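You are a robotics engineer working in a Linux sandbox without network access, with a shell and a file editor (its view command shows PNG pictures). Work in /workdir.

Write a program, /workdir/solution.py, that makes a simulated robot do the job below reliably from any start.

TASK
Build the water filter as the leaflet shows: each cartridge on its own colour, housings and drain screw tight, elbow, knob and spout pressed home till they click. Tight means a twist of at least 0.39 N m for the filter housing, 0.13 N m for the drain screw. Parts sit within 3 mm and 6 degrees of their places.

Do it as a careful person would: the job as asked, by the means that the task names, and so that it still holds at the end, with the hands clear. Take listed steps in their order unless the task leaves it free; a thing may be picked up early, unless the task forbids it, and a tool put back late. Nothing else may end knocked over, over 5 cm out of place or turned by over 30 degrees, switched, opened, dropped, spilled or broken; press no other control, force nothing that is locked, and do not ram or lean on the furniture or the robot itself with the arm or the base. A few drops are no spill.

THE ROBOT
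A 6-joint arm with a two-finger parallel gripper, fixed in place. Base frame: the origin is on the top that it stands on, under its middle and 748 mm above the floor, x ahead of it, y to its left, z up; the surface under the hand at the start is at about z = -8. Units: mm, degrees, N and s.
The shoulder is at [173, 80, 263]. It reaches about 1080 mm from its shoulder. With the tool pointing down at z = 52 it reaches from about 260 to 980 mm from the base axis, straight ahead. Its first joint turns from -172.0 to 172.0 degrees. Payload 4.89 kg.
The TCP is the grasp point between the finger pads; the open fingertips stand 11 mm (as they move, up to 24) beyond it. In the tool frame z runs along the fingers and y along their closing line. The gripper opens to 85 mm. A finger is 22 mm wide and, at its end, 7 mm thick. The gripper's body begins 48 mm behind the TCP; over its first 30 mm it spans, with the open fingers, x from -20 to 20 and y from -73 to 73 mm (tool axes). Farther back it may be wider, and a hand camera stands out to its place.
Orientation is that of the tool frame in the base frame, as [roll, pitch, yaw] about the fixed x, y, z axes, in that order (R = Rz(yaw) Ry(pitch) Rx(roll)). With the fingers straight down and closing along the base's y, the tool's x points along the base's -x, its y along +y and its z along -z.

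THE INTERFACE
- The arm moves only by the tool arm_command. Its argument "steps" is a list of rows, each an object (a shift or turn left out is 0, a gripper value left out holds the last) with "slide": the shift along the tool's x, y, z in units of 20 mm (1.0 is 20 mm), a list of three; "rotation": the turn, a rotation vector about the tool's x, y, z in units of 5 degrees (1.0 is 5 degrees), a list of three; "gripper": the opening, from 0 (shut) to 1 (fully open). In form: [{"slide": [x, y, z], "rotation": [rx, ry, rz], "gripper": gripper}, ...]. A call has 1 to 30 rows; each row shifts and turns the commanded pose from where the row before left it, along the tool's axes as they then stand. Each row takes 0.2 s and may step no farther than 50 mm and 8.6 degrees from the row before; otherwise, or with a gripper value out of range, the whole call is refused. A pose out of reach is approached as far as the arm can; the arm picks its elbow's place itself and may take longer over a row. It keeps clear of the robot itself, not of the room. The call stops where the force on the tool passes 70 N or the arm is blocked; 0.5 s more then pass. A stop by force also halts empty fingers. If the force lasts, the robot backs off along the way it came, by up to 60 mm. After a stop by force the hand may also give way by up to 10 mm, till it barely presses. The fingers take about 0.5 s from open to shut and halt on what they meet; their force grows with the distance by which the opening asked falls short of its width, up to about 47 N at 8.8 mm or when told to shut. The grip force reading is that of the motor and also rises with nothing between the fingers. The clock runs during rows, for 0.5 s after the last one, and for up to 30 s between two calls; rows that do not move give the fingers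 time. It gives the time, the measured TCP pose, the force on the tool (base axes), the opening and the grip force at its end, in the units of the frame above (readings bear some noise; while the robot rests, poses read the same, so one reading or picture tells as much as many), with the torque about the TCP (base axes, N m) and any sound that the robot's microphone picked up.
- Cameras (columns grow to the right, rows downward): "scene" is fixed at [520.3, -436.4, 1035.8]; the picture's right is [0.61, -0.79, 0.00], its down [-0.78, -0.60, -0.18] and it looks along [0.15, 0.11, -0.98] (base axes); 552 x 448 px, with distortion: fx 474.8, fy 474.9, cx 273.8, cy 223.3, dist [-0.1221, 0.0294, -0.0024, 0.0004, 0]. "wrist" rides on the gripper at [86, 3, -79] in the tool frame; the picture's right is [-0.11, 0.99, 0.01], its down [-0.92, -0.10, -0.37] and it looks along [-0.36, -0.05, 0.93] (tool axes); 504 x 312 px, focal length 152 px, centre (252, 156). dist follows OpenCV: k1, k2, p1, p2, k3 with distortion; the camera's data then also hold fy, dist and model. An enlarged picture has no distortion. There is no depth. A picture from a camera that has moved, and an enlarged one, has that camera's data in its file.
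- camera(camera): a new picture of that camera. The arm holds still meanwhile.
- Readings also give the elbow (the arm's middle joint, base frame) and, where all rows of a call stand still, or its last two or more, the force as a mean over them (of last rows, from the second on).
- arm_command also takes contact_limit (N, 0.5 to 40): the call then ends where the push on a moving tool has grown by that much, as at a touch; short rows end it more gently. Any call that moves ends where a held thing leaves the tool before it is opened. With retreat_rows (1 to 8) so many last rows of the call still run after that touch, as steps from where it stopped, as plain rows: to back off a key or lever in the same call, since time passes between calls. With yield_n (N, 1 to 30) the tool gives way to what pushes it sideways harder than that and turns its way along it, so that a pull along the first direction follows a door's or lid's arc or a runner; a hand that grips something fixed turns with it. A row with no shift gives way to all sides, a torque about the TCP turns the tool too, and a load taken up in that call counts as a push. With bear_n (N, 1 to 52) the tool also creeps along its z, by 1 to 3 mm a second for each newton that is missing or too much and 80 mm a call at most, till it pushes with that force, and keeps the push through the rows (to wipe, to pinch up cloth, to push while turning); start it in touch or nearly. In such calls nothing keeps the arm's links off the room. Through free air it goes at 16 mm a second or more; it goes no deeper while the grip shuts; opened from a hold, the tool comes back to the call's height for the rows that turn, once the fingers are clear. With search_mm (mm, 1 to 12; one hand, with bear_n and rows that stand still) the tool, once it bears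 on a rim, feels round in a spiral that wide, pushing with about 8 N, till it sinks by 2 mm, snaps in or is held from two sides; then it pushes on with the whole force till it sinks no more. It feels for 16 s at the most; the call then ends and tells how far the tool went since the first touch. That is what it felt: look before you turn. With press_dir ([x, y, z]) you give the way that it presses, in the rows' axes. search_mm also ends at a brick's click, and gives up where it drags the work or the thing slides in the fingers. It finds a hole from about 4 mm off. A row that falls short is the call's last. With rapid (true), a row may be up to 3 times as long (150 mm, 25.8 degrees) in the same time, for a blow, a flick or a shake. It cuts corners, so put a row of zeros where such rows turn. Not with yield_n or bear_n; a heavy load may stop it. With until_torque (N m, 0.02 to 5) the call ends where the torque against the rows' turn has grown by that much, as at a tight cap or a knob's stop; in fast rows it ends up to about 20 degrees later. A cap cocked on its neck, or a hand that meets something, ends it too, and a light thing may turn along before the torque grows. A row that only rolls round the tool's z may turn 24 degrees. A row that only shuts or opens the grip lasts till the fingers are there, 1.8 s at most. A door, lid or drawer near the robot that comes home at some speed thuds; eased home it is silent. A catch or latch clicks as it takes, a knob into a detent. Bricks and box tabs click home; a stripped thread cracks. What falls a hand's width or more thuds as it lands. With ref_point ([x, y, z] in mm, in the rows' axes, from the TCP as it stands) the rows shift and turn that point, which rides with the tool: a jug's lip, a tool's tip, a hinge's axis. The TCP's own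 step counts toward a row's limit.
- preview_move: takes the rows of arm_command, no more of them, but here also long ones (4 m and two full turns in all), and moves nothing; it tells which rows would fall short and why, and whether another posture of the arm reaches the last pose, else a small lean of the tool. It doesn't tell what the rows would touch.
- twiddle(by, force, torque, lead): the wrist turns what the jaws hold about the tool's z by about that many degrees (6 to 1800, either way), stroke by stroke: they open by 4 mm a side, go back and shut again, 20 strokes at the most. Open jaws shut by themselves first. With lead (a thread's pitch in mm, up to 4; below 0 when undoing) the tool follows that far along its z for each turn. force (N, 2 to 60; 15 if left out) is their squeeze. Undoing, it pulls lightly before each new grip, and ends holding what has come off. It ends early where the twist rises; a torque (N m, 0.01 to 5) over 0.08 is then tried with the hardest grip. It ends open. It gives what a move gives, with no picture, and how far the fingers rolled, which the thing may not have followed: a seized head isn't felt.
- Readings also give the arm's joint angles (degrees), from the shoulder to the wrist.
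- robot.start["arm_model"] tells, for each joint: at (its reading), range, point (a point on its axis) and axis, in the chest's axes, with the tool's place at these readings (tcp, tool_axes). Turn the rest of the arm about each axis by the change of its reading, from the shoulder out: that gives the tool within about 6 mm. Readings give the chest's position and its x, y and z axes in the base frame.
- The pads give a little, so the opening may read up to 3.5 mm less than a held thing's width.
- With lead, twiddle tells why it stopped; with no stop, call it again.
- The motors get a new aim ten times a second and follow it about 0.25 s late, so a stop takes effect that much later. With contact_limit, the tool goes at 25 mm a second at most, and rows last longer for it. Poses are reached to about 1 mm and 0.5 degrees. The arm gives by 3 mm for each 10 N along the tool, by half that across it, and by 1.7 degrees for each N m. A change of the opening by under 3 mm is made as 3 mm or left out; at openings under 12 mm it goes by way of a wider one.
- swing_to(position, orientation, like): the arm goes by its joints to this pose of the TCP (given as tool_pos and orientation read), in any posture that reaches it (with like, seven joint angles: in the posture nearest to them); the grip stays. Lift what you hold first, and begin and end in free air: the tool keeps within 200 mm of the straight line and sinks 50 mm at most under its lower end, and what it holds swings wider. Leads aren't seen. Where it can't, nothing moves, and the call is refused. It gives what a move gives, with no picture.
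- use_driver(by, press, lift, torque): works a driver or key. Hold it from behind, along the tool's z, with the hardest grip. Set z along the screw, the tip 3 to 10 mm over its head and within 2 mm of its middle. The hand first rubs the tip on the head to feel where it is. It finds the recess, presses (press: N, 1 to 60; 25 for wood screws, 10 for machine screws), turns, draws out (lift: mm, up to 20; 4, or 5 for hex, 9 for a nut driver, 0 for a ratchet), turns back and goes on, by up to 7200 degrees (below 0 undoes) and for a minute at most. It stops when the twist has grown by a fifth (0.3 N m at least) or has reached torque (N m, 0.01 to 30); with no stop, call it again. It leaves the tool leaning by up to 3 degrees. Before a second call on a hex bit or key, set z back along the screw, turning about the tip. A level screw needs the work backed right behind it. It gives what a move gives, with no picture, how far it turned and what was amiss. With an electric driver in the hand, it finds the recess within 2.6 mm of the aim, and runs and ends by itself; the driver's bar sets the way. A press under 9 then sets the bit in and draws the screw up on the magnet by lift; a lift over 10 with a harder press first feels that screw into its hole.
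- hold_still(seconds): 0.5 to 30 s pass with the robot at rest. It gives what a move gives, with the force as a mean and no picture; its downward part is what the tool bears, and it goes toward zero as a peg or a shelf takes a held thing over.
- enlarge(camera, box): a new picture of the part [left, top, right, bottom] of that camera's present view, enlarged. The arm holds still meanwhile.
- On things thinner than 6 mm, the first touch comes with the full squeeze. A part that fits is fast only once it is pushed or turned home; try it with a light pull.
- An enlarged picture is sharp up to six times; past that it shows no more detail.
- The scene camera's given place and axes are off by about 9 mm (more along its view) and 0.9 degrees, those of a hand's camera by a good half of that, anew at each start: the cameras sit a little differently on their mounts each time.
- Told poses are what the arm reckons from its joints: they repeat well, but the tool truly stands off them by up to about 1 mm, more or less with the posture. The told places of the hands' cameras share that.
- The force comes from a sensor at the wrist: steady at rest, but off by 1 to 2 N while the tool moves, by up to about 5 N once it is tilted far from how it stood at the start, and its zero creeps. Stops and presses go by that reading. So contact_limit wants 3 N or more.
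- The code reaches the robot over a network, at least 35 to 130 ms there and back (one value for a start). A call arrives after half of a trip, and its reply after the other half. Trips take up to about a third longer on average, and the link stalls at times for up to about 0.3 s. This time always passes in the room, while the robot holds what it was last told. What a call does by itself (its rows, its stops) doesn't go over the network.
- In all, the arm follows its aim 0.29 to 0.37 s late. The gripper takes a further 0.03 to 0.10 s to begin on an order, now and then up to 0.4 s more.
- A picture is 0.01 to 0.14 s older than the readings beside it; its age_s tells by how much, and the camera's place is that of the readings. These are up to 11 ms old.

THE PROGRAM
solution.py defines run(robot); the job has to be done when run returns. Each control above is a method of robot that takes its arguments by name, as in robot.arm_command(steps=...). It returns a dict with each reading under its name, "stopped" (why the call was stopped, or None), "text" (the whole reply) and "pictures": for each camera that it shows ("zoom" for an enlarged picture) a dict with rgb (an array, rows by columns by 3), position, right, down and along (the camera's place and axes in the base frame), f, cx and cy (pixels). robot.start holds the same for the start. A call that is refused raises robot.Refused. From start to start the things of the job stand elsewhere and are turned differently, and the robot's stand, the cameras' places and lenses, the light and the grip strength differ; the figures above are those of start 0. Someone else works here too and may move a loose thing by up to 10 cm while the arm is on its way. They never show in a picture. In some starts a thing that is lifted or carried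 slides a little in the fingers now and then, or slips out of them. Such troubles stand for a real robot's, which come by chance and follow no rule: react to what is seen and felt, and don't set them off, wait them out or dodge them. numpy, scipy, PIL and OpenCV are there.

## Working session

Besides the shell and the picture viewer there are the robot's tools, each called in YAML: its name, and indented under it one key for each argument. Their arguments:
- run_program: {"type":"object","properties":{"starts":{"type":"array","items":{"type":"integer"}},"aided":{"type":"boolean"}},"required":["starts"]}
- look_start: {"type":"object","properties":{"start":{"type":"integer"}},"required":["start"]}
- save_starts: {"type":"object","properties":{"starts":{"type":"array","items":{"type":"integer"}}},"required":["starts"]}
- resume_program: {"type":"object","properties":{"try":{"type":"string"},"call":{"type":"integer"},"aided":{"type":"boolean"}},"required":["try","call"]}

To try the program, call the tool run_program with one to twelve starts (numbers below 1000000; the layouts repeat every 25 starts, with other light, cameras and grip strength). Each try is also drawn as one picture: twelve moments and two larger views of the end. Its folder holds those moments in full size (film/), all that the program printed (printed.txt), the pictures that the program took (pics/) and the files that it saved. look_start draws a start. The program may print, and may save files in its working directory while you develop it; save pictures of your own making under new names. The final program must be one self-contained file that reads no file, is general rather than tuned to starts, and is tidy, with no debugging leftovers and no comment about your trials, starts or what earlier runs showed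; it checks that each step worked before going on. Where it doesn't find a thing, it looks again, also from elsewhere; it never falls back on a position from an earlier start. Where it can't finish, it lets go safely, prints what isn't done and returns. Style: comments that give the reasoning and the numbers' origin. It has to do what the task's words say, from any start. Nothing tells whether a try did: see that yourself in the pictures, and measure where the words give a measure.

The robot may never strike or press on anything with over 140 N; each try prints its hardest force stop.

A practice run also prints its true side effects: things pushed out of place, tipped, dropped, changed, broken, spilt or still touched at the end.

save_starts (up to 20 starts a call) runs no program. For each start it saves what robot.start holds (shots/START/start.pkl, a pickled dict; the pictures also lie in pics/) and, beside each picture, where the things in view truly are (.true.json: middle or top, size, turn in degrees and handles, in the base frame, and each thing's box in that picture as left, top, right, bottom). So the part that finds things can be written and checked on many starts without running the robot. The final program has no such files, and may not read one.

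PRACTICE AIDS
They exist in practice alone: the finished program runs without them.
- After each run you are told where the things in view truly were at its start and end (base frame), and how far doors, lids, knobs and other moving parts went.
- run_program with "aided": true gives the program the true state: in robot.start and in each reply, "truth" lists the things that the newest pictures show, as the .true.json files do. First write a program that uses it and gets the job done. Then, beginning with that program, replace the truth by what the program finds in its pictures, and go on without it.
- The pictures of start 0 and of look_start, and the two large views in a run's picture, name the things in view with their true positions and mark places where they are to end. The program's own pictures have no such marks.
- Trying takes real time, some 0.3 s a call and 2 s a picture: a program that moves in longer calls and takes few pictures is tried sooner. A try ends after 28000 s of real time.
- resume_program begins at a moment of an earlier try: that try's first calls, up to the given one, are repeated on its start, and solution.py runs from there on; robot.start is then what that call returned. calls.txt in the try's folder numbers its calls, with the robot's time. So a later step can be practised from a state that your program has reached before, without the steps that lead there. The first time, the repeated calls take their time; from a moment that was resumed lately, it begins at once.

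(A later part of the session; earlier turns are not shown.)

View /workdir/tmp/m1.png

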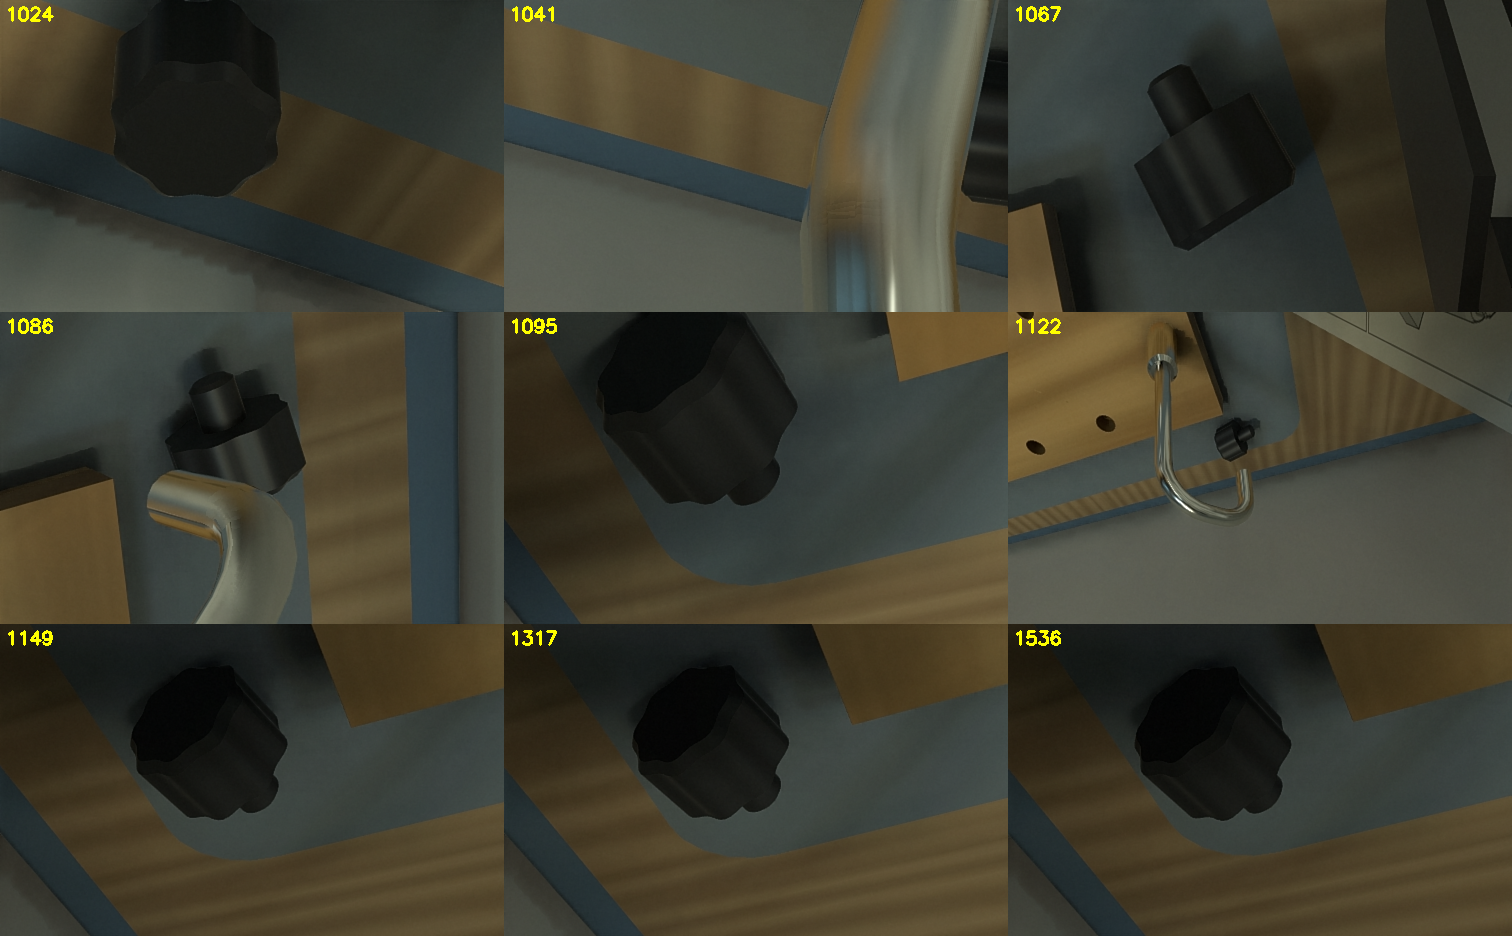

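View /workdir/runs/086_start330/film.png

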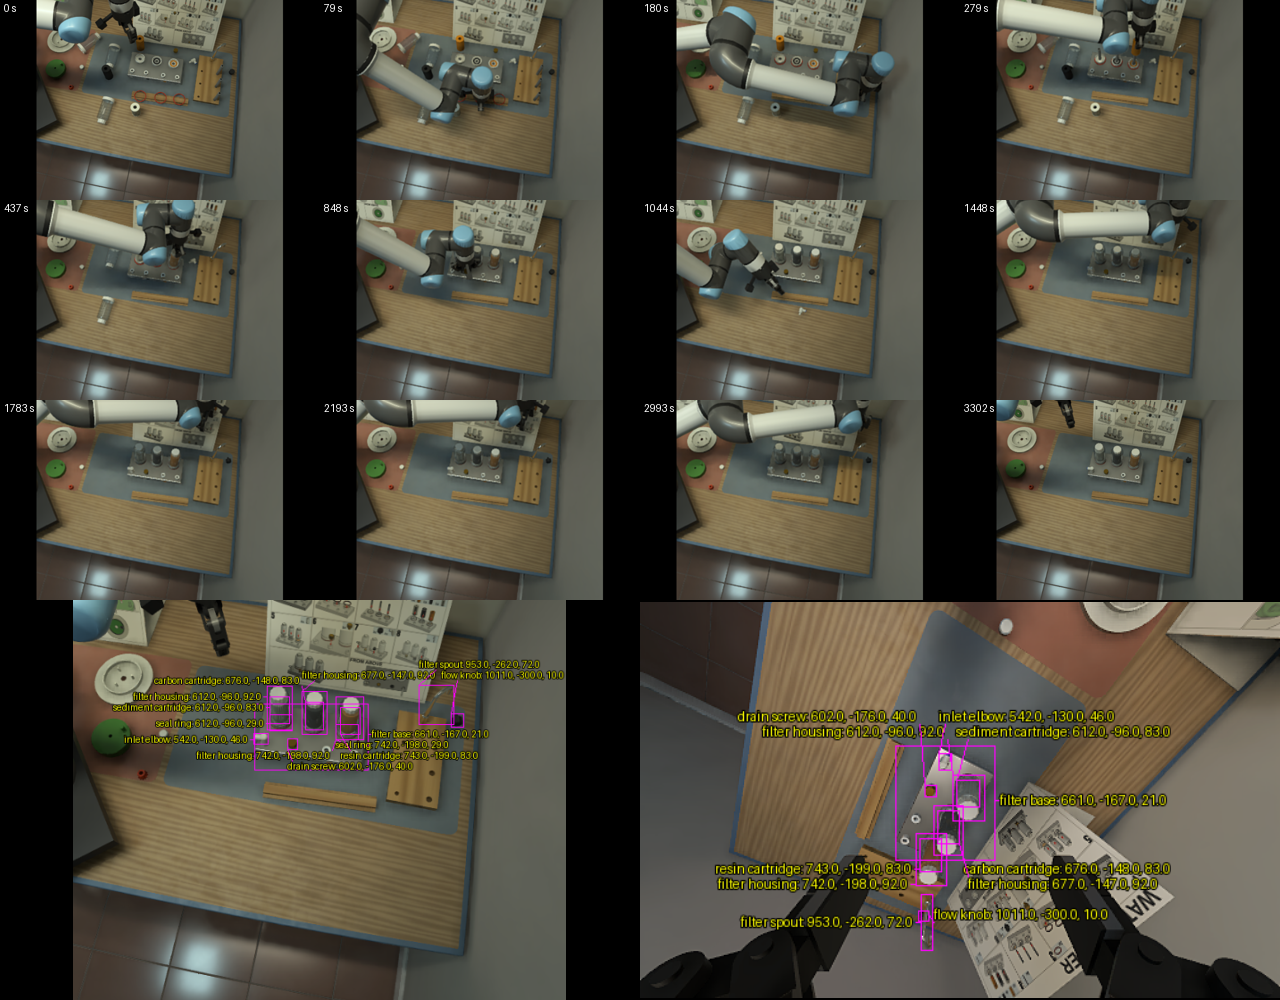

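```bash
cd /workdir && cat src/g_plan.py
```

```text
# --------------------------------------------------------------------------------------------------
# Planning: how to hold a part, where to look from, and how to get there without touching anything.
# --------------------------------------------------------------------------------------------------

ROOM = 12.0  # more room than this round the hand is no better
STRADDLE = 16.0  # the jaws come down this much wider than what they are to grip
RELEASE = 10.0  # and open by this much to let go
LIFT = 20.0  # a straight lift that frees a part from any hole that it stands in
CLUTTER = 110.0  # a loose thing that has been moved unseen may stand this high over the table
DETOUR = 20.0  # the cost of setting a part down to grip it anew; an easy move costs about 10

Move = collections.namedtuple('Move', 'cost grasp goal')
cost_of = operator.attrgetter('cost')


def slant(tool):
    """The cost of leaning the hand: an upright one grips deepest and sees best."""
    return (angle_between(tool.z, -UP) / 25) ** 2


class Obstacles:
    def __init__(self, solids):
        self.solids = solids
        self.middles = np.reshape([solid.middle for solid in solids], (-1, 3))
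        self.reaches = np.reshape([solid.reach for solid in solids], (-1, 1))

    def gaps(self, spheres):
        """How near the spheres come to each of the solids that are close by."""
        near = cdist(self.middles, spheres[:, :3]) < self.reaches + spheres[:, 3] + 2 * ROOM
        return [(solid.distance(spheres[row, :3]) - spheres[row, 3]).min()
                for solid, row in zip(self.solids, near) if row.any()]


class Grasp:
    """A pose of the tool on a part, and the part's width there."""

    def __init__(self, tool, part_pose, width, cost=0.0, straddle=STRADDLE):
        self.tool, self.width, self.cost = tool, width, cost
        self.hold = tool.inverse() @ part_pose
        self.opening = min(width + straddle, FULL_OPENING)


class Planner:
    def __init__(self, arm, camera, bench):
        self.arm, self.kinematics, self.lens, self.bench = arm, arm.kinematics, camera.lens, bench

    def body(self, opening, load=()):
        """The hand, and the points of what it holds, as spheres in the tool frame."""
        hand = hand_spheres(opening, self.lens)
        # Only the fingertips are meant to come close to things; the rest is also less well measured.
        return np.concatenate([hand + np.outer(hand[:, 2] < -20, (0, 0, 0, 3)),
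                               np.c_[np.reshape(load, (-1, 3)), np.ones(len(load))]])

    def gaps(self, pose, q, body, obstacles):
        """The gaps round hand and arm."""
        body = carried(pose, body)
        arm, links = self.kinematics.bulk(q)
        return np.array(obstacles.gaps(np.concatenate([body, arm + (0, 0, 0, 10)]))
                        + [(link.distance(body[:, :3]) - body[:, 3]).min() for link in links])

    def strain(self, pose, body, obstacles):
        """A cost for being near things and near the joints' limits; infinite where it can't be."""
        q = self.kinematics.joints(pose)
        if q is None:
            return np.inf
        gaps = self.gaps(pose, q, body, obstacles)
        if gaps.min() < 0.5:
            return np.inf
        spare = np.minimum(q - self.kinematics.low, self.kinematics.high - q)
        # With the elbow bent by under 22 degrees, the arm is within 12 mm of its full reach.
        return (np.sum(np.maximum(ROOM / gaps - 1, 0)) + np.sum(np.maximum(20 - spare, 0) ** 2) / 30
                + 1.5 * max(22 - q[2], 0) + abs(q[5]) / 120)

    def height(self, pose, body):
        return (body[:, :3] @ pose.R[2] - body[:, 3]).min() + pose.p[2] - self.bench.table

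    def lifted(self, pose, by):
        """The pose that much higher, and drawn in as far as the arm's reach then asks."""
        for inward in np.r_[0, np.geomspace(3, 300, 30)]:
            higher = pose.shifted(by * UP - inward * level(heading(pose.p)))
            if self.kinematics.joints(higher) is not None:
                return higher
        return pose

    def rise(self, pose, body, height, back=0.0, spacing=15.0):
        """Poses that lead back along the fingers and then up, till all of the body is that high."""
        way = [pose.shifted(-by * pose.z) for by in np.arange(0, back + 1, spacing)]
        climb = height - self.height(way[-1], body)
        count = int(np.ceil(climb / spacing - 0.1))
        return way + [self.lifted(way[-1], climb * (k + 1) / count) for k in range(count)]

    def way_out(self, pose, opening, obstacles, height):
        """The cost and the poses of the better way for the open hand to go from the pose, or to come."""
        body, best = self.body(opening), (np.inf, None)
        for back in (0.0, 45.0):
            worst, way = 0.0, self.rise(pose, body, height, back)
            for at in way:
                worst = max(worst, back / 45 + self.strain(at, body, obstacles))
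                if worst >= best[0]:
                    break
            if worst < best[0] or not back:
                best = worst, way
        return best if best[0] < np.inf and all(map(self.arm.can_reach, (pose, best[1][-1]))) else (np.inf, best[1])

    def climb(self, pose, body, height, radii):
        """Poses that lead up till all of the body is that high, and to between those distances from the robot."""
        leg, out = self.rise(pose, body, height, spacing=30), level(heading(pose.p))
        short = max(radii[0] - np.hypot(*pose.p[:2]), 0)
        leg = [at.shifted(np.clip(30 * (k - 1), 0, short) * out) for k, at in enumerate(leg)]
        while np.hypot(*leg[-1].p[:2]) > radii[1]:
            leg.append(leg[-1].shifted(-30 * out))
        return leg

    def route(self, start, goal, body, obstacles):
        """Poses that lead up, across by the joints, and down to the goal, and whether each is tight."""
        best = (-17, None)
        heights = ([0] if dist(start.p[:2], goal.p[:2]) < 100 else []) + [CLUTTER + 30, 190, 250, 330]
        # Close by a wall, the hand has to draw in before it can turn; close by the robot, it has to make outward.
        for radii, height in itertools.product(((0, np.inf), (0, 750), (500, 750), (500, 600)), heights):
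            up, down = self.climb(start, body, height, radii), self.climb(goal, body, height, radii)[::-1]
            first, last = (self.kinematics.joints(pose) for pose in (up[-1], down[0]))
            first = self.arm.q if first is None else first
            if not self.arm.can_reach(down[0]):
                continue
            over = [self.kinematics.chain(q)[1] for q in np.linspace(first, last, 21)]
            rows = sum(max(dist(a.p, b.p) / 36, a.angle_to(b) / 6.3) for a, b in zip(over, over[1:]))
            over = [self.kinematics.chain(q)[1] for q in np.linspace(first, last, int(rows) + 2)[1:-1]]
            over = [self.lifted(pose, max(height - self.height(pose, body), 0)) for pose in over]
            # The arm lags and cuts corners on its way across, so it needs more room there.
            way = [(pose, self.least_gap(pose, body, obstacles) - need)
                   for leg, need in ((up[1:] + up[1:][-1:], 1), (over, 18), (down[:1] + down, 1)) for pose in leg]
            least = min(spare for _, spare in way)
            if least > best[0] and self.arm.gets_along([pose for pose, _ in way]):
                best = least, [(pose, spare < 0) for pose, spare in way + way[-1:]]
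            note('  route refused', radii, height) if least > best[0] else 0  # DEV
            if best[0] >= 0:
                break
        note('  route', radii, height, '%.0f' % best[0]) if radii[0] else 0  # DEV
        if best[1] is None:
            raise Blocked('no free way there')
        return best[1]

    def least_gap(self, pose, body, obstacles):
        q = self.kinematics.joints(pose)
        return -99.0 if q is None else self.gaps(pose, q, body, obstacles).min()

    def viewpoint(self, points, body, part, earlier, distance):
        """A pose that shows the points, which may be the part's, from another side than the earlier eyes; or None."""
        target, options = points.mean(axis=0), []
        points = points[::len(points) // 40 + 1]
        # These sight lines (in the tool frame) pass the open fingers and lie well inside the picture.
        sights = unit([(-0.3, 0, 1), (0.1, 0, 1), (-0.2, 0.55, 1), (-0.2, -0.55, 1)])
        for azimuth, tilt, sight, far in itertools.product(range(0, 360, 30), range(-45, 46, 15), sights, (1, 1.4)):
            axes = tool_axes(heading(self.arm.pose.y) + azimuth, tilt)
            eye = target - far * distance * axes @ sight
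            pose = Pose(eye - axes @ self.lens.p, axes)
            q = self.kinematics.joints(pose)
            if q is not None:
                alike = sum(max(45 - angle_between(eye - target, other - target), 0) for other in earlier)
                flat = max(angle_between(eye - target, UP) - 30, 0)
                options.append((np.abs(q - self.arm.q).max() / 10 + alike / 2 + flat / 3 + 5 * far, eye, pose))
        solids, obstacles = self.bench.solids(part), Obstacles(self.bench.obstacles(self.bench.held))
        best = (np.inf, None)
        for cost, eye, pose in sorted(options, key=lambda option: option[0]):
            if cost < best[0] and self.height(pose, body) > CLUTTER:
                cost += 30 * hidden(points, eye, solids).mean()
                if cost < best[0] and self.least_gap(pose, body, obstacles) > 20 and self.arm.can_reach(pose):
                    best = cost, pose
        return best[1]

    def grasps(self, part, pose, grips):
        """Every way to grip the part at that pose with the jaws level."""
        skews, asides, straddles = (0,), (0,), (STRADDLE,)
        if pose is part.cramped:
            # Then the jaws may turn the part as they shut, take it with the pads' edges, and come down close by it.
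            skews, asides, straddles = (0, -15, 15, -30, 30), (0, -6, 6), (STRADDLE, 6)
        for (rank, (x, z, width, closing)), twin, skew in itertools.product(enumerate(grips), part.twins(pose), skews):
            width, point = width * part.scale, twin @ (part.scale * np.array([x, 0, z]))
            twin, floor = twin.turned(turn(UP * skew), point), self.bench.floor_at(point)
            first = heading(twin.R.T @ cross(UP, twin.z))
            lines = [level(first + angle) for angle in range(0, 360, 15)] if closing is None else [closing, -closing]
            for line, tilt, aside in itertools.product(lines @ twin.R.T, range(-60, 61, 10), asides):
                if abs(line[2]) < (0.2 if closing is None else 0.39):
                    axes = tool_axes(heading(line) + 90, tilt)
                    tip = point + axes @ (aside, 0, GRIP_DEPTH * part.scale)
                    # The lower corner of a tilted pad has to stay off what the part lies on.
                    raised = max(floor + 1.1 + PAD_WIDTH / 2 * abs(axes[2, 0]) - tip[2], 0)
                    tool = Pose(tip + raised * UP - tip_length(width) * axes[:, 2], axes)
                    failures = sum(tool.angle_to(other) < 25 for other in part.failed_grasps)
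                    # The camera has to see the spout's foot to bring it to its port, and then its hook to turn it true.
                    blind = part.kind is SPOUT and tool.x @ twin.x * (-1 if part.seated else 1) > 0.45
                    # The jaws set a round part square between them.
                    square = swing_onto(twin.z, twin.z - (twin.z @ tool.y) * tool.y * (closing is None))
                    shaky = abs(skew) + 2 * abs(aside) + 2 * raised ** 2 * (part.kind is RING)
                    cost = 2 * rank + slant(tool) + 6 * failures + 15 * blind + shaky
                    for straddle in straddles:
                        yield Grasp(tool, twin.turned(square, point), width, cost + STRADDLE - straddle, straddle)

    def picks(self, part, pose, grasps, others):
        """Those of the grasps that the hand can get to among the other solids, the best first."""
        around, including = Obstacles(others), Obstacles(others + part.solids(pose))
        queue = [(grasp.cost, number, 0, grasp) for number, grasp in enumerate(grasps)
                 if self.kinematics.joints(grasp.tool.shifted(LIFT * UP)) is not None]
        # Each further check can only add to a grasp's cost, so it is made only for the best so far.
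        heapq.heapify(queue)
        while queue and queue[0][0] < np.inf:
            _, number, checks, grasp = heapq.heappop(queue)
            if checks == 0:
                grasp.cost += self.strain(grasp.tool, self.body(grasp.width), around) / 2
            elif checks == 1:
                grasp.cost += self.way_out(grasp.tool, grasp.opening, including, self.hover(part, pose))[0]
            else:
                yield grasp
                continue
            heapq.heappush(queue, (grasp.cost, number, checks + 1, grasp))

    def hover(self, part, pose):
        """The height from which the hand comes down on a part."""
        return max(CLUTTER, (pose @ part.shape.skin)[:, 2].max() + 20 - self.bench.table)

    def put_cost(self, part, grasp, pose, drop, around):
        """The cost of setting the part down at the pose, from that far above, and leaving it."""
        tool, opening = pose @ grasp.hold.inverse(), grasp.width + RELEASE
        cost = self.strain(tool.shifted(drop * UP), self.body(opening), around)
        jutting = np.c_[pose @ part.jutting, np.zeros(len(part.jutting))]
        if cost == np.inf or pose.z[2] > 0.9 and min(around.gaps(jutting), default=ROOM) < 6:
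            return np.inf
        including = Obstacles(around.solids + part.solids(pose))
        return cost + self.way_out(tool, opening, including, self.hover(part, pose))[0]

    def moves(self, part, pose, goal, drop, any_heading=False):
        """Ways to bring the part from the pose to the goal, the best first."""
        period = 0 if any_heading else part.kind.period
        pivot = goal.p if abs(goal.z[2]) > 0.5 else goal @ part.shape.middle
        grasps = []
        for grasp in self.grasps(part, pose, part.kind.grips):
            # A round part that is laid down is rolled so that the hand comes from above.
            rolls = part.kind.period < 360 and abs(goal.z[2]) < 0.5
            grasp.goal = goal @ Pose(R=turn(-UP * heading(grasp.hold.R[2]) * rolls))
            tool = grasp.goal @ grasp.hold.inverse()
            if tool.z[2] < -0.45 and abs(tool.y[2]) < 0.5:
                grasp.cost += slant(tool)
                grasps.append(grasp)
        around, known, best = Obstacles(self.bench.obstacles(part)), {}, {}
        for grasp in itertools.islice(self.picks(part, pose, grasps, around.solids), 120):
            if best and grasp.cost > min(map(cost_of, best.values())) + 12 * any_heading:
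                break
            facing = heading((grasp.goal @ grasp.hold.inverse()).y)
            for spin in np.arange(0, 360, period) if period else np.arange(0, 360, 15) - facing:
                put = grasp.goal.turned(turn(UP * spin), pivot)
                tool = put @ grasp.hold.inverse()
                key = (*np.round(np.r_[tool.p / 2, 20 * tool.x]), len(part.jutting) and round(heading(put.y)))
                if key not in known:
                    known[key] = self.put_cost(part, grasp, put, drop, around)
                cost, sector = grasp.cost + known[key], round(heading(put.x + put.z) / 30) % 12
                if cost < best.get(sector, [np.inf])[0]:
                    best[sector] = Move(cost, grasp, put)
        return sorted(best.values(), key=cost_of)

    def moves_aside(self, part):
        # Gripped where it was propped up, it may not quite come down to the table before the fingertips do.
        goals = [goal.shifted(5 * UP * (part.pose is part.cramped)) for goal in self.bench.spare_poses(part)]
        return sorted((move for goal in goals for move in self.moves(part, part.pose, goal, LIFT, any_heading=True)),
                      key=cost_of)

    def move_to_seat(self, part, pose):
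        """The best move into the seat. A part that has to face a certain way may get there by stages."""
        seat, drop = self.bench.seat(part, part.kind.rest), part.scale * (part.kind.entry - part.kind.rest) + LIFT
        moves = self.moves(part, pose, seat, drop) + [Move(np.inf, None, None)]
        if part.kind.period == 360 and moves[0].cost > 1.5 * DETOUR:
            wrong = pose.angle_to(seat) if dist(pose.p, seat.p) < 9 else 360
            moves += [Move(cost + DETOUR * (1 + put.angle_to(seat) / 180), grasp, put)
                      for cost, grasp, put in self.moves(part, pose, seat, drop, any_heading=True)
                      if put.angle_to(seat) < wrong - 25]
        return min(moves, key=cost_of)

    def next_move(self, part):
        """The move into the seat, or else one to a spot where the part can be gripped better, or else None."""
        best = self.move_to_seat(part, part.pose)
        bearable = (3 + (part.kind.period == 360)) * DETOUR
        for move in self.moves_aside(part) if best.cost > bearable else ():
            if move.cost + bearable < best.cost:
                onward = self.move_to_seat(part, move.goal).cost
                best = min(best, move._replace(cost=move.cost + DETOUR + onward), key=cost_of)
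        if best.cost > 8 * DETOUR and part.cramped is not part.pose:
            part.cramped = part.pose
            return self.next_move(part)
        return best if best.grasp else None

    def pushes(self, part):
        """For each way that the part can slide, the shift that brings it most room within easy reach, and that room."""
        skin = part.pose @ part.shape.skin
        # What it lies on is not in its way.
        beside = [solid for solid in self.bench.solids(part) + self.bench.walls
                  if solid.distance(skin + 3 * UP).min() < solid.distance(skin).min() + 2]
        for way in spokes(36):
            rooms, pushes = [], np.outer(np.arange(0, 40 + 1.5 * part.shape.reach, 10), way)
            gaps = np.min([solid.distance(skin + pushes[:, None]) for solid in beside], axis=0)
            for push, gap in zip(pushes, gaps):
                # It glances off what it only grazes.
                if gap.min() < min(gaps[0].min(), 0) - 8:
                    break
                rooms.append(np.minimum(gap, 60).mean() + min(gap.min(), 0) - 0.1 * awkward(part.middle + push))
            if len(rooms) > 3:
                yield pushes[3 + np.argmax(rooms[3:])], max(rooms[3:])

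    def nudge(self, part):
        """Where the shut fingertips come down beside the part to push it toward more room, and the push."""
        bench, body, skin = self.bench, self.body(0), part.pose @ part.shape.skin
        bulk, options = skin.mean(axis=0), []
        for (push, room), azimuth, tilt in itertools.product(self.pushes(part), range(0, 360, 90), range(-45, 46, 15)):
            way, axes, edgewise = unit(push), tool_axes(heading(push) + azimuth, tilt), azimuth % 180 == 0
            # The tips meet it in line with its bulk, so that it doesn't just swing round.
            in_line = np.abs((skin - bulk) @ cross(UP, way)) < 14
            behind = ((bulk - skin[in_line]) @ way).max(initial=0) + 14 + edgewise * (4 + 20 * abs(axes[2, 0]))
            lowest = bench.floor_at(bulk) + 3 + PAD_WIDTH / 2 * abs(axes[2, 0])
            for rise in (max(lowest - bulk[2], -8), 8):
                tool = Pose(bulk - behind * way + rise * UP - tip_length(0) * axes[:, 2], axes)
                options.append((slant(tool) + 5 * edgewise + max(rise, 0) - room, tool, push))
        around, including = Obstacles(bench.obstacles(part)), Obstacles(bench.obstacles())
        best = (np.inf, None, None)
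        for cost, tool, push in sorted(options, key=lambda option: option[0]):
            if cost < best[0]:
                cost += max(self.strain(tool.shifted(share * push), body, around) for share in np.linspace(0, 1, 6))
            if cost < best[0]:
                cost += self.way_out(tool, 0, including, self.hover(part, part.pose))[0]
            if cost < best[0]:
                best = cost, tool, push
        if best[1] is None:
            raise Trouble('no way to grip it')
        note('  nudge %.0f' % best[0], best[2], 'az %.0f tilt %.0f' % (heading(best[1].y) + 90, np.degrees(np.arcsin(best[1].x[2]))))  # DEV
        return best[1:]

    def pick_cost(self, part, more=()):
        """The cost of just getting hold of the part, perhaps with more solids in the way."""
        grasps = self.grasps(part, part.pose, part.kind.grips) if part.pose else ()
        picks = self.picks(part, part.pose or Pose(), grasps, self.bench.obstacles(part) + list(more))
        return next(map(cost_of, picks), np.inf)

    def blocks(self, other, part):
        """Whether the other part is loose, and all that keeps the hand from the part."""
        if other is part or other.seated or not other.pose or dist(other.middle, part.middle) > 200:
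            return False
        pose, other.pose = other.pose, None
        without, other.pose = self.pick_cost(part), pose
        return without < np.inf and self.pick_cost(part) == np.inf

    def hemmed_in(self, part):
        """Whether the part will be much harder to get at once the housings stand on the base."""
        housings = [rod.placed(Pose(self.bench.on_base(at, HOUSING.home)), part.scale)
                    for at in BOSSES for rod in HOUSING.rods]
        return (min(rod.distance(part.middle) for rod in housings) < 150
                and self.pick_cost(part, housings) > self.pick_cost(part) + 2 * DETOUR)

    def way_to_unload(self, part, grasp):
        """The spare pose in which the part, held as it is, is best set down."""
        around, options = Obstacles(self.bench.obstacles(part)), [Move(np.inf, grasp, None)]
        rolls = range(0, 360, part.kind.period or 30)
        for rest, spin, roll in itertools.product(self.bench.spare_poses(part), range(0, 360, 45), rolls):
            goal = rest.turned(turn(UP * spin), rest @ part.shape.middle) @ Pose(R=turn(UP * roll))
            cost = slant(goal @ grasp.hold.inverse())
            if cost < 8:
                options.append(Move(cost + self.put_cost(part, grasp, goal.shifted(2 * UP), LIFT, around), grasp, goal))
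        goal = min(options, key=cost_of).goal
        if goal is None:
            raise Blocked('no way to set it down')
        return goal

    def rolls(self, point, opening, obstacles):
        """The widest run of poses, 5 degrees apart, in which the upright hand has room at the point."""
        body, runs = self.body(opening), [[]]
        upright = Pose(point, tool_axes(heading(point) + 180))
        q = self.kinematics.joints(upright)
        for roll in range(-165, 166, 5) if q is not None else ():
            pose = upright @ Pose(R=turn(UP * (roll - q[5])))
            if self.least_gap(pose, body, obstacles) > 0.5:
                runs[-1].append(pose)
            else:
                runs.append([])
        if not any(runs):
            raise Trouble('no room for the hand there')
        return max(runs, key=len)
```

```bash
cd /workdir && cat src/i_job.py | head -420
```

```text
# --------------------------------------------------------------------------------------------------
# The job.
# --------------------------------------------------------------------------------------------------

# The leaflet's steps 6 to 8: each fitting, its port, and its heading on the base.
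FITTINGS = [(SCREW, PORTS[1], 0), (ELBOW, PORTS[0], 180), (KNOB, PORTS[2], 0), (SPOUT, PORTS[3], -90)]
# For each thread its pitch, and the twist to leave it at: well over the 0.39 and 0.13 N m asked.
THREADS = {HOUSING: (3.0, 0.5), SCREW: (1.75, 0.26)}
PUSH_FITS = (ELBOW, KNOB, SPOUT)
PATIENCE = 3600.0  # the job takes some 20 minutes; after three times that, the next trouble ends it


@contextlib.contextmanager
def blaming(part, tool):
    """If the hand gets blocked meanwhile, the part is next gripped another way than at that pose of the tool."""
    try:
        yield
    except Blocked:
        part.failed_grasps.append(tool)
        raise


class Fitter(Scout):
    """Takes the parts to the base one by one and makes them fast."""

    def come_down(self, way):
        """Follow the way to its last pose, slowly enough to stop at a touch."""
        arm, goal = self.arm, way[-1]
        arm.unloaded()
        if arm.follow(way[:-1] + [goal.shifted(8 * unit(way[-2].p - goal.p))], contact_limit=8):
            arm.trim()
            arm.follow([goal], step=3, contact_limit=6)
        if arm.stopped and dist(arm.pose.p, goal.p) > 3:
            raise Blocked('something is in the way')

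    def reach_for(self, part, tool, opening):
        """Bring the hand to a pose at the part, following the part if it is a little off."""
        planner, planned = self.planner, part.pose
        way = planner.way_out(tool, opening, Obstacles(self.bench.obstacles()), planner.hover(part, planned))[1]
        if not self.roomy(way[-1]):
            self.arm.grip(min(opening, self.arm.opening))
        with blaming(part, tool):
            self.travel(way[-1])
        # Where it lies, the spout mirrors the table and hardly shows.
        least = FAINT if part.kind is SPOUT and planned.z[2] < 0.9 else LIKELY
        if (self.sight_base() if part.seated else self.glance(part, least=least)) is False:
            raise Trouble('it is not where it was')
        if part.seated and part.kind in (SCREW, ELBOW, KNOB):
            self.glance(part, (1, 1, 0.3, 0.1, 0.1, 3))
        motion = part.pose @ planned.inverse()
        if abs(planned.z[2]) > 0.9 and part.kind.period < 360:
            motion = Pose(part.middle - planned @ part.shape.middle)
        if dist(motion @ tool.p, tool.p) > 6 or angle_between(motion.z, UP) > 4:
            raise Trouble('it has shifted')
        self.arm.grip(opening)
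        with blaming(part, tool):
            self.come_down([motion @ pose for pose in way[::-1]])

    def take_hold(self, part, grasp):
        """Grip the part, and see how it sits in the jaws."""
        arm, bench, kind = self.arm, self.bench, part.kind
        flip = part.pose.inverse() @ grasp.tool @ grasp.hold
        self.reach_for(part, grasp.tool, grasp.opening)
        if kind is RING:
            # The tips have to come within 2 mm of its underside, about as closely as their height is known.
            # So they go deeper after a miss, and on a flat top, where a miss would jam them, till they touch.
            deeper = 5 if part.middle[2] < bench.floor_at(part.middle) + 4 else 1.2 * len(part.failed_grasps)
            if deeper:
                arm.shift(-deeper * UP, step=1, contact_limit=3)
        arm.grip(0)
        note('  gripped', arm.opening, '%.1f' % grasp.width, arm.force, arm.squeeze)  # DEV
        part.pose = part.pose @ flip
        # Level jaws don't tilt what stands straight, nor a round part that lies flat.
        steep = abs(part.pose.z[2])
        lean = 0.7 if steep > 0.999 and kind is not SPOUT or steep < 0.04 and kind.period < 360 else 3
        slide = 0.8 if part.seated else 3
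        # The pads give by up to 3.5 mm. While the part still rests on something its height is
        # known, so one view places it.
        if arm.stopped or abs(arm.opening - grasp.width) > 3.5 or (
                self.glance(part, (slide, slide, 0.4, lean, lean, 8), FAINT) is False and not part.seated):
            part.failed_grasps.append(grasp.tool)
            arm.grip(grasp.width + 6)
            raise Trouble('the jaws missed it')
        bench.held, bench.hold, part.tamps = part, arm.pose.inverse() @ part.pose, 0

    def lift(self, by):
        """Lift the held part free. No part weighs over 2 N, so a harder pull means that it is caught."""
        arm, part, start = self.arm, self.bench.held, self.arm.pose
        goal, limit = arm.aim.shifted(by * UP), 6 if self.has_entered(part) else 12
        # The grip may have pressed the part down, and the end of that push stops the arm too.
        if not arm.follow([goal], contact_limit=limit):
            self.keep_track()
            arm.follow([goal], contact_limit=limit)
        self.keep_track()
        # The rack is loose and weighs only 4 N, but it hangs far to one side.
        laden = (part.kind in (TUBE, SPOUT) and arm.force[2] < arm.zero - 2.2
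                 and dist(arm.torque, arm.zero_torque) > 0.14)
        note('  weight %.1f %.2f' % (arm.zero - arm.force[2], dist(arm.torque, arm.zero_torque)))  # DEV
        if laden:
            arm.follow([start], step=3, contact_limit=12)
        if laden or arm.stopped and dist(arm.pose.p, start.p) < by - LIFT / 2:
            note('  lift', arm.pose.p - start.p, arm.force, arm.stopped)  # DEV
            part.stuck = part.kind in THREADS and self.has_entered(part)
            part.failed_grasps.append(start)
            arm.bear(1)
            self.keep_track()
            self.bench.held = None
            raise Trouble("it doesn't come up")

    def carry(self, *poses, **options):
        """Move the held part straight through the poses. False if that was stopped."""
        done = self.arm.follow([pose @ self.bench.hold.inverse() for pose in poses], **options)
        self.keep_track()
        return done

    def insert(self, part, goal):
        """Carry the held part over its seat and lower it into it, to the goal pose."""
        arm, bench, planner = self.arm, self.bench, self.planner
        on_base, depth = bench.base.inverse() @ goal, part.scale * (part.kind.entry - part.kind.rest)
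        for _ in range(4):
            above = (bench.base @ on_base).shifted((depth + LIFT) * UP) @ bench.hold.inverse()
            self.travel(above)
            self.sight_hold()
            if not self.sight_seat(part):
                continue
            goal = bench.base @ on_base
            tool = goal @ bench.hold.inverse()
            if planner.least_gap(tool, planner.body(arm.opening + RELEASE), Obstacles(bench.obstacles(part))) < -2.5:
                raise Trouble('held like this, it leaves the hand no room')
            if dist(tool.p[:2], above.p[:2]) < 10 and tool.angle_to(above) < 5:
                if self.lower(part, goal, depth):
                    return
                self.withdraw(part)
        raise Trouble("it won't go into its seat")

    def withdraw(self, part):
        """Lift the held part straight out of its seat; moved aside any sooner, it would drag the base along."""
        self.lift(self.bench.seat(part, part.kind.entry).p[2] + LIFT - part.pose.p[2])
        # Where it has jammed on the part under it, that may have come up with it.
        if part.under and not self.locate(part.under):
            raise Trouble('the part under it has come out')

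    def lower(self, part, goal, depth):
        """Lower the held part to the goal, feeling for the way where it catches. False if it stays caught."""
        arm, kind = self.arm, part.kind
        # A push fit stops short: at a knock it would click home, whichever way it faces.
        end = 1 if kind in PUSH_FITS else -kind.slack - 1
        # A housing that rests on the rim of its boss sinks when it is let go, or when it is turned.
        near_enough = kind.slack * (2 if kind is HOUSING else 1)

        def left():
            self.keep_track()
            return part.pose.p[2] - goal.p[2]

        for height in (12, 7, 3):
            arm.trim()
            if not self.carry(goal.shifted((depth + height) * UP), contact_limit=6):
                break
        note('  over', part.pose.p - goal.p, arm.zero)  # DEV
        for _ in range(3):
            # At 10 mm/s the arm's lag adds only some 10 N to a touch; down a tube it may go faster.
            for height, step in [(depth - 5, 2), (12, 5)] * int(depth > 20) + [(end, 2)]:
                if height < left() and not arm.shift((height - left()) * UP, step=step, contact_limit=4):
                    break
            caught = left()
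            note('  down', part.pose.p - goal.p, arm.force, arm.stopped and arm.stopped[:40])  # DEV
            if caught < 2.5 or kind is RING:
                break
            if kind not in PUSH_FITS:
                arm.bear(7)
                arm.bear(1)
                note('  searched', part.pose.p - goal.p, arm.force)  # DEV
            if left() < near_enough or left() > caught - 2 and not self.feel_round():
                break
        return left() < near_enough

    def feel_round(self):
        """Slide the held part in widening circles over the edge that it has caught on. True if it sinks."""
        arm, caught = self.arm, self.arm.pose.p[2]
        # Only the arm's spring pushes, with 13 N, so the part can't shoot home when it slips in.
        low = arm.aim.shifted((caught - arm.aim.p[2] - 4) * UP)
        for offset in np.concatenate([1.5 * ring * spokes(4 * ring + 1) for ring in range(5)]):
            arm.follow([low.shifted(offset)], step=2)
            if arm.pose.p[2] < caught - 2:
                break
        note('    wriggled', offset, arm.pose.p - low.p, arm.force)  # DEV
        arm.shift((arm.pose.p - arm.aim.p) * UP)
        return arm.pose.p[2] < caught - 1.5

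    def set_down(self, goal):
        """Carry the held part to a pose on the table and lower it till it touches."""
        part = self.bench.held
        self.travel(goal.shifted(LIFT * UP) @ self.bench.hold.inverse())
        self.sight_hold()
        self.arm.trim()
        self.carry(goal.shifted(10 * UP), goal.shifted(-8 * UP), step=2, contact_limit=4)
        part.pose = part.pose.shifted((goal.p - part.pose.p) * UP)

    def let_go(self, part, opening):
        """Open the jaws that far and take the hand up and away from the part."""
        arm, planner = self.arm, self.planner
        held, width = self.bench.held, arm.opening
        arm.grip(min(opening, FULL_OPENING))
        arm.unloaded()
        self.bench.held = None
        if held and held.kind is RING:
            self.shed(held, (arm.opening - width) / 2)
        height = planner.hover(part, part.pose) if part.pose else CLUTTER
        cost, way = planner.way_out(arm.pose, opening, Obstacles(self.bench.obstacles()), height)
        note('  slow way out') if cost == np.inf else 0  # DEV
        way = way[1:] + ([FULL_OPENING] if self.roomy(way[-1]) else [])
        arm.follow(way, **({'contact_limit': 12} if cost == np.inf else {}))

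    def shed(self, ring, stroke):
        """See that the ring has left the jaws, each of which has just opened by that stroke.

        The pinch may have wedged it on the inner pad's corners, so firmly that wiping it off would
        push the base away. It creeps off them in a minute or two, and is kept over its place till then.
        """
        arm, hold = self.arm, self.bench.hold
        stroke = stroke * np.sign(hold.p[1]) * EY
        # From this high, a ring that has come along is told from one that has stayed.
        arm.shift(8 * UP)
        over, hold = arm.aim @ Pose(-stroke), hold.shifted(stroke)
        for _ in range(40):
            hold = self.clinging(ring, hold)
            if not hold:
                break
            arm.follow([over])
            arm.wait(10)

    def transfer(self, part, move):
        """Make one move with the part, into its seat or aside."""
        note('  plan az %.0f tilt %.0f -> az %.0f tilt %.0f cost %.0f %.0f' % (heading(move.grasp.tool.y) + 90, np.degrees(np.arcsin(move.grasp.tool.x[2])), heading((move.goal @ move.grasp.hold.inverse()).y) + 90, np.degrees(np.arcsin((move.goal @ move.grasp.hold.inverse()).x[2])), move.grasp.cost, move.cost), move.goal.p)  # DEV
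        self.take_hold(part, move.grasp)
        if part.kind is SPOUT and part.pose.z[2] > 0.98:
            # It leans in its hole; drawn out askew, it would wedge there and take the rack along.
            self.arm.unloaded()
            self.carry(part.pose.turned(swing_onto(part.pose.z, UP)))
        if self.has_entered(part):
            self.withdraw(part)
        else:
            self.lift(LIFT)
        with blaming(part, move.grasp.tool):
            if self.over_seat(part, move.goal):
                self.insert(part, move.goal)
            else:
                self.set_down(move.goal)
        self.let_go(part, self.arm.opening + RELEASE)

    def nudge(self, part):
        """Push a part out of a spot where the jaws can't get round it."""
        arm = self.arm
        tool, push = self.planner.nudge(part)
        self.reach_for(part, tool, 0)
        start = arm.pose
        arm.shift(push, contact_limit=5)
        # The tips come down some 7 mm short of it.
        part.pose = part.pose.shifted(max(dist(arm.pose.p, start.p) - 7, 0) * unit(push))
        arm.shift(-5 * unit(push))
        self.let_go(part, 0)

    def over_seat(self, part, pose, within=10):
        return part.at is not None and pose is not None and dist(pose.p[:2], self.bench.seat(part, 0).p[:2]) < within

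    def has_entered(self, part):
        return self.over_seat(part, part.pose, 30) and part.pose.p[2] < self.bench.seat(part, part.kind.entry).p[2] + 5

    def locate(self, part):
        """See where the part is, and whether that is in its seat and the right way round."""
        bench, kind = self.bench, part.kind

        def settle():
            height = kind.home if part.fast or kind is RING else kind.rest
            # Till it has clicked, the weight of its hook makes the spout lean as far as its port allows.
            lean = 2.7 * (kind is SPOUT and not part.fast)
            part.pose = Pose(bench.on_base(part.at, height), turn(UP * heading(part.pose.x))) @ tipped(0, lean)

        expected = self.over_seat(part, part.pose, 30) and abs(part.pose.z[2]) > 0.8
        # Once in its seat a part can't get aside without rising, so a few mm that way are the base's error.
        play = 7 if part.seated else 3
        if expected:
            settle()
        # From one side, a ring that hangs askew differs little from one that lies flat and shows all its outline.
        if not (expected and self.glance(part, SEATED, 0.85 if kind is RING else LIKELY) and self.sits(part)):
            if expected:
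                # Work on the part may have dragged the base.
                self.sight_base()
                settle()
            if part.fast or part.stuck:
                part.pose = max((part.pose, LIKELY), self.inspect(part), key=share_of)[0]
            else:
                part.seated = False
                if not self.find(part):
                    if part.pose:
                        # It may have fallen to where a neighbour is still thought to be.
                        self.find_neighbours(part, part.middle)
                    raise Trouble('it is nowhere to be seen')
                bench.push_walls_back()
                if self.over_seat(part, part.pose, 15) and not self.sits(part):
                    # Seen end on, the base's heading comes out up to 3 degrees off, so this side has its say too.
                    self.sight_base()
        part.seated = part.fast or part.stuck or part.at is not None and self.sits(part, play)
        if part.seated:
            part.proud = part.middle[2] - (bench.seat(part, kind.home) @ part.shape.middle)[2]
            note('  proud %.1f' % part.proud)  # DEV
            if kind is not RING:
                settle()
        return part.seated

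    def sits(self, part, play=3):
        """Whether the part's pose is that in its seat, give or take the play to the side."""
        kind, seat = part.kind, self.bench.seat(part, part.kind.home if part.fast else part.kind.rest)
        off = seat.local(part.middle) - part.shape.middle
        lean = angle_between(part.pose.z * np.sign(part.pose.z[2]) if kind.two_ended else part.pose.z, UP)
        yaw = wrap(heading(seat.R.T @ part.pose.x), kind.period) if kind.period else 0
        note('  sits', off, 'lean %.1f yaw %.1f' % (lean, yaw))  # DEV
        if kind is RING:
            # Round its boss a ring can't lean by over 17 degrees. If it does, or if tamping doesn't lay it
            # flat, one side is hooked inside the rim.
            return np.hypot(*off[:2]) < max(play, 5) and lean < max(18 - 3 * part.tamps, 10)
        foot = off if kind.two_ended else seat.local(part.pose.p)
        # The spout is set upright and turned true when it is pressed home.
        true = lean < 10 and abs(yaw) < 20 if kind is SPOUT else lean < 6 and abs(yaw) < 3.5
        return np.hypot(*foot[:2]) < play and off[2] < kind.slack and true

    def tamp(self, part):
        """Push a ring that hangs on its boss down, with a fingertip on either side of the boss."""
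        arm, bench = self.arm, self.bench
        opening = 2 * BOSS_RADIUS * bench.scale + 2.5
        tips = bench.on_base(part.at, PLATE_TOP + 5)
        poses = self.planner.rolls(tips + tip_length(opening) * UP, opening, Obstacles(bench.obstacles(part)))
        # The jaws close along the ring's slope, so that one finger meets its highest point.
        tool = max(poses, key=lambda pose: abs(pose.y @ unit(part.pose.z * (1, 1, 0))) - pose.angle_to(arm.pose) / 900)
        self.reach_for(part, tool.shifted(28 * UP), opening)
        arm.shift(-30 * UP, step=3, contact_limit=13)
        note('  tamped', arm.pose.p - tool.p, arm.force)  # DEV
        part.tamps += 1
        arm.shift(3 * UP)
        self.let_go(part, opening + 3)

    def screw_down(self, part):
        """Turn the part down its thread stroke by stroke, and tighten it."""
        arm, bench, kind = self.arm, self.bench, part.kind
        pitch, twist = THREADS[kind]
        _, height, width, _ = kind.grips[0]
        width, opening = width * part.scale, width * part.scale + 8
        lowest = bench.on_base(part.at, kind.home + height - GRIP_DEPTH) + tip_length(width) * UP
        poses = self.planner.rolls(lowest, opening, Obstacles(bench.obstacles(part)))
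        stroke = 5 * (len(poses) - 1)
        note('  stroke', stroke)  # DEV
        if stroke < 15:
            raise Trouble('no room to turn it')
        self.reach_for(part, poses[0].shifted(part.scale * (kind.rest - kind.home) * UP), opening)
        first, idle = arm.q[5], arm.torque[2]

        def regrip(closed):
            arm.unloaded()
            back = arm.screwing(first - arm.q[5])[:-1] + [Pose(arm.pose.p, poses[0].R)] * 2
            arm.follow([opening] + back + [closed], swing=22)

        # A light grip slips at the thread's end, before the base turns or the thread strips.
        light, needed, turned = width - 1.8, 360 * part.scale * (kind.rest - kind.home) / pitch, 0.0
        arm.grip(light)
        # On the part even this grip presses with some 15 N.
        if arm.squeeze < 3 or part.spun:
            self.catch_thread(part, lowest, width, opening)
            regrip(light)
        for _ in range(int(2 * needed / stroke) + 3):
            advance = min(pitch * stroke / 360, arm.pose.p[2] - lowest[2])
            if kind is HOUSING and turned + stroke > 0.7 * needed:
                # Near the end the hand goes slowly, and leans with 5 N so that the base doesn't turn along.
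                arm.shift(-(advance + 1.5) * UP)
                arm.follow(arm.screwing(stroke) + [arm.screwing(stroke, -1.5)[-1]], swing=5, until_torque=twist / 3)
            else:
                arm.follow(arm.screwing(stroke, advance), swing=15, until_torque=twist / 3)
            turned += arm.q[5] - first
            note('  turned %.0f' % turned, arm.pose.p - lowest, arm.force, arm.torque[2], arm.opening, arm.squeeze, arm.stopped and arm.stopped[:40]) if kind is HOUSING or arm.stopped or turned % 360 < stroke else 0  # DEV
            if arm.stopped or arm.torque[2] > idle + twist / 3:
                regrip(width - 4.5)
                part.fast = self.tighten(twist, idle, min(0.7 * stroke, 30))
                if part.fast:
                    break
            regrip(light)
        part.spun = not part.fast
        self.let_go(part, opening)

    def catch_thread(self, part, lowest, width, opening):
        """Let go askew, a part can slip past its thread and spin freely. Lifted to where that begins, it is caught."""
        arm, way = self.arm, part.scale * (part.kind.rest - part.kind.home) + 5
        arm.grip(opening)
        arm.shift((lowest - arm.aim.p) * UP, step=2, contact_limit=5)
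        arm.grip(0)
        if abs(arm.opening - width) > 3.5:
            raise Trouble('the jaws missed it')
        for by in (way, -way):
            arm.shift(by * UP, step=2, contact_limit=5)
            note('  catch', arm.pose.p - lowest, arm.force, bool(arm.stopped))  # DEV

    def tighten(self, twist, idle, room):
        """Turn on in small steps, by room at most, till the twist that is read between them is that far over idle."""
        arm = self.arm
        # The base is loose. Leaning on the part with 70 N for each N m holds it; the arm gives 3 mm for 10 N,
        # and more where it reaches far. The hardest grip comes only with that: it chatters, and would shake a
        # base that stands free, with the bare cartridges on it.
        for _ in range(3):
            missing = max(70 * twist - arm.force[2], 0)
            arm.follow([arm.aim.shifted(-0.3 * missing * UP), 0], step=4)
            note('    lean', arm.force, arm.pose.p, arm.torque, arm.squeeze)  # DEV
        # The arm also gives 1.7 degrees for each N m, so at a hard stop a step adds 2.4 times the twist at most.
        step = 4 * twist
        for _ in range(int(room / step)):
            arm.follow(arm.screwing(step))
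            note('    twist', arm.q[5], arm.torque[2], arm.force, arm.pose.p)  # DEV
            if arm.torque[2] > idle + twist:
                break
        tight = arm.torque[2] > idle + twist
        arm.shift((arm.pose.p - arm.aim.p) * UP)
        return tight
```

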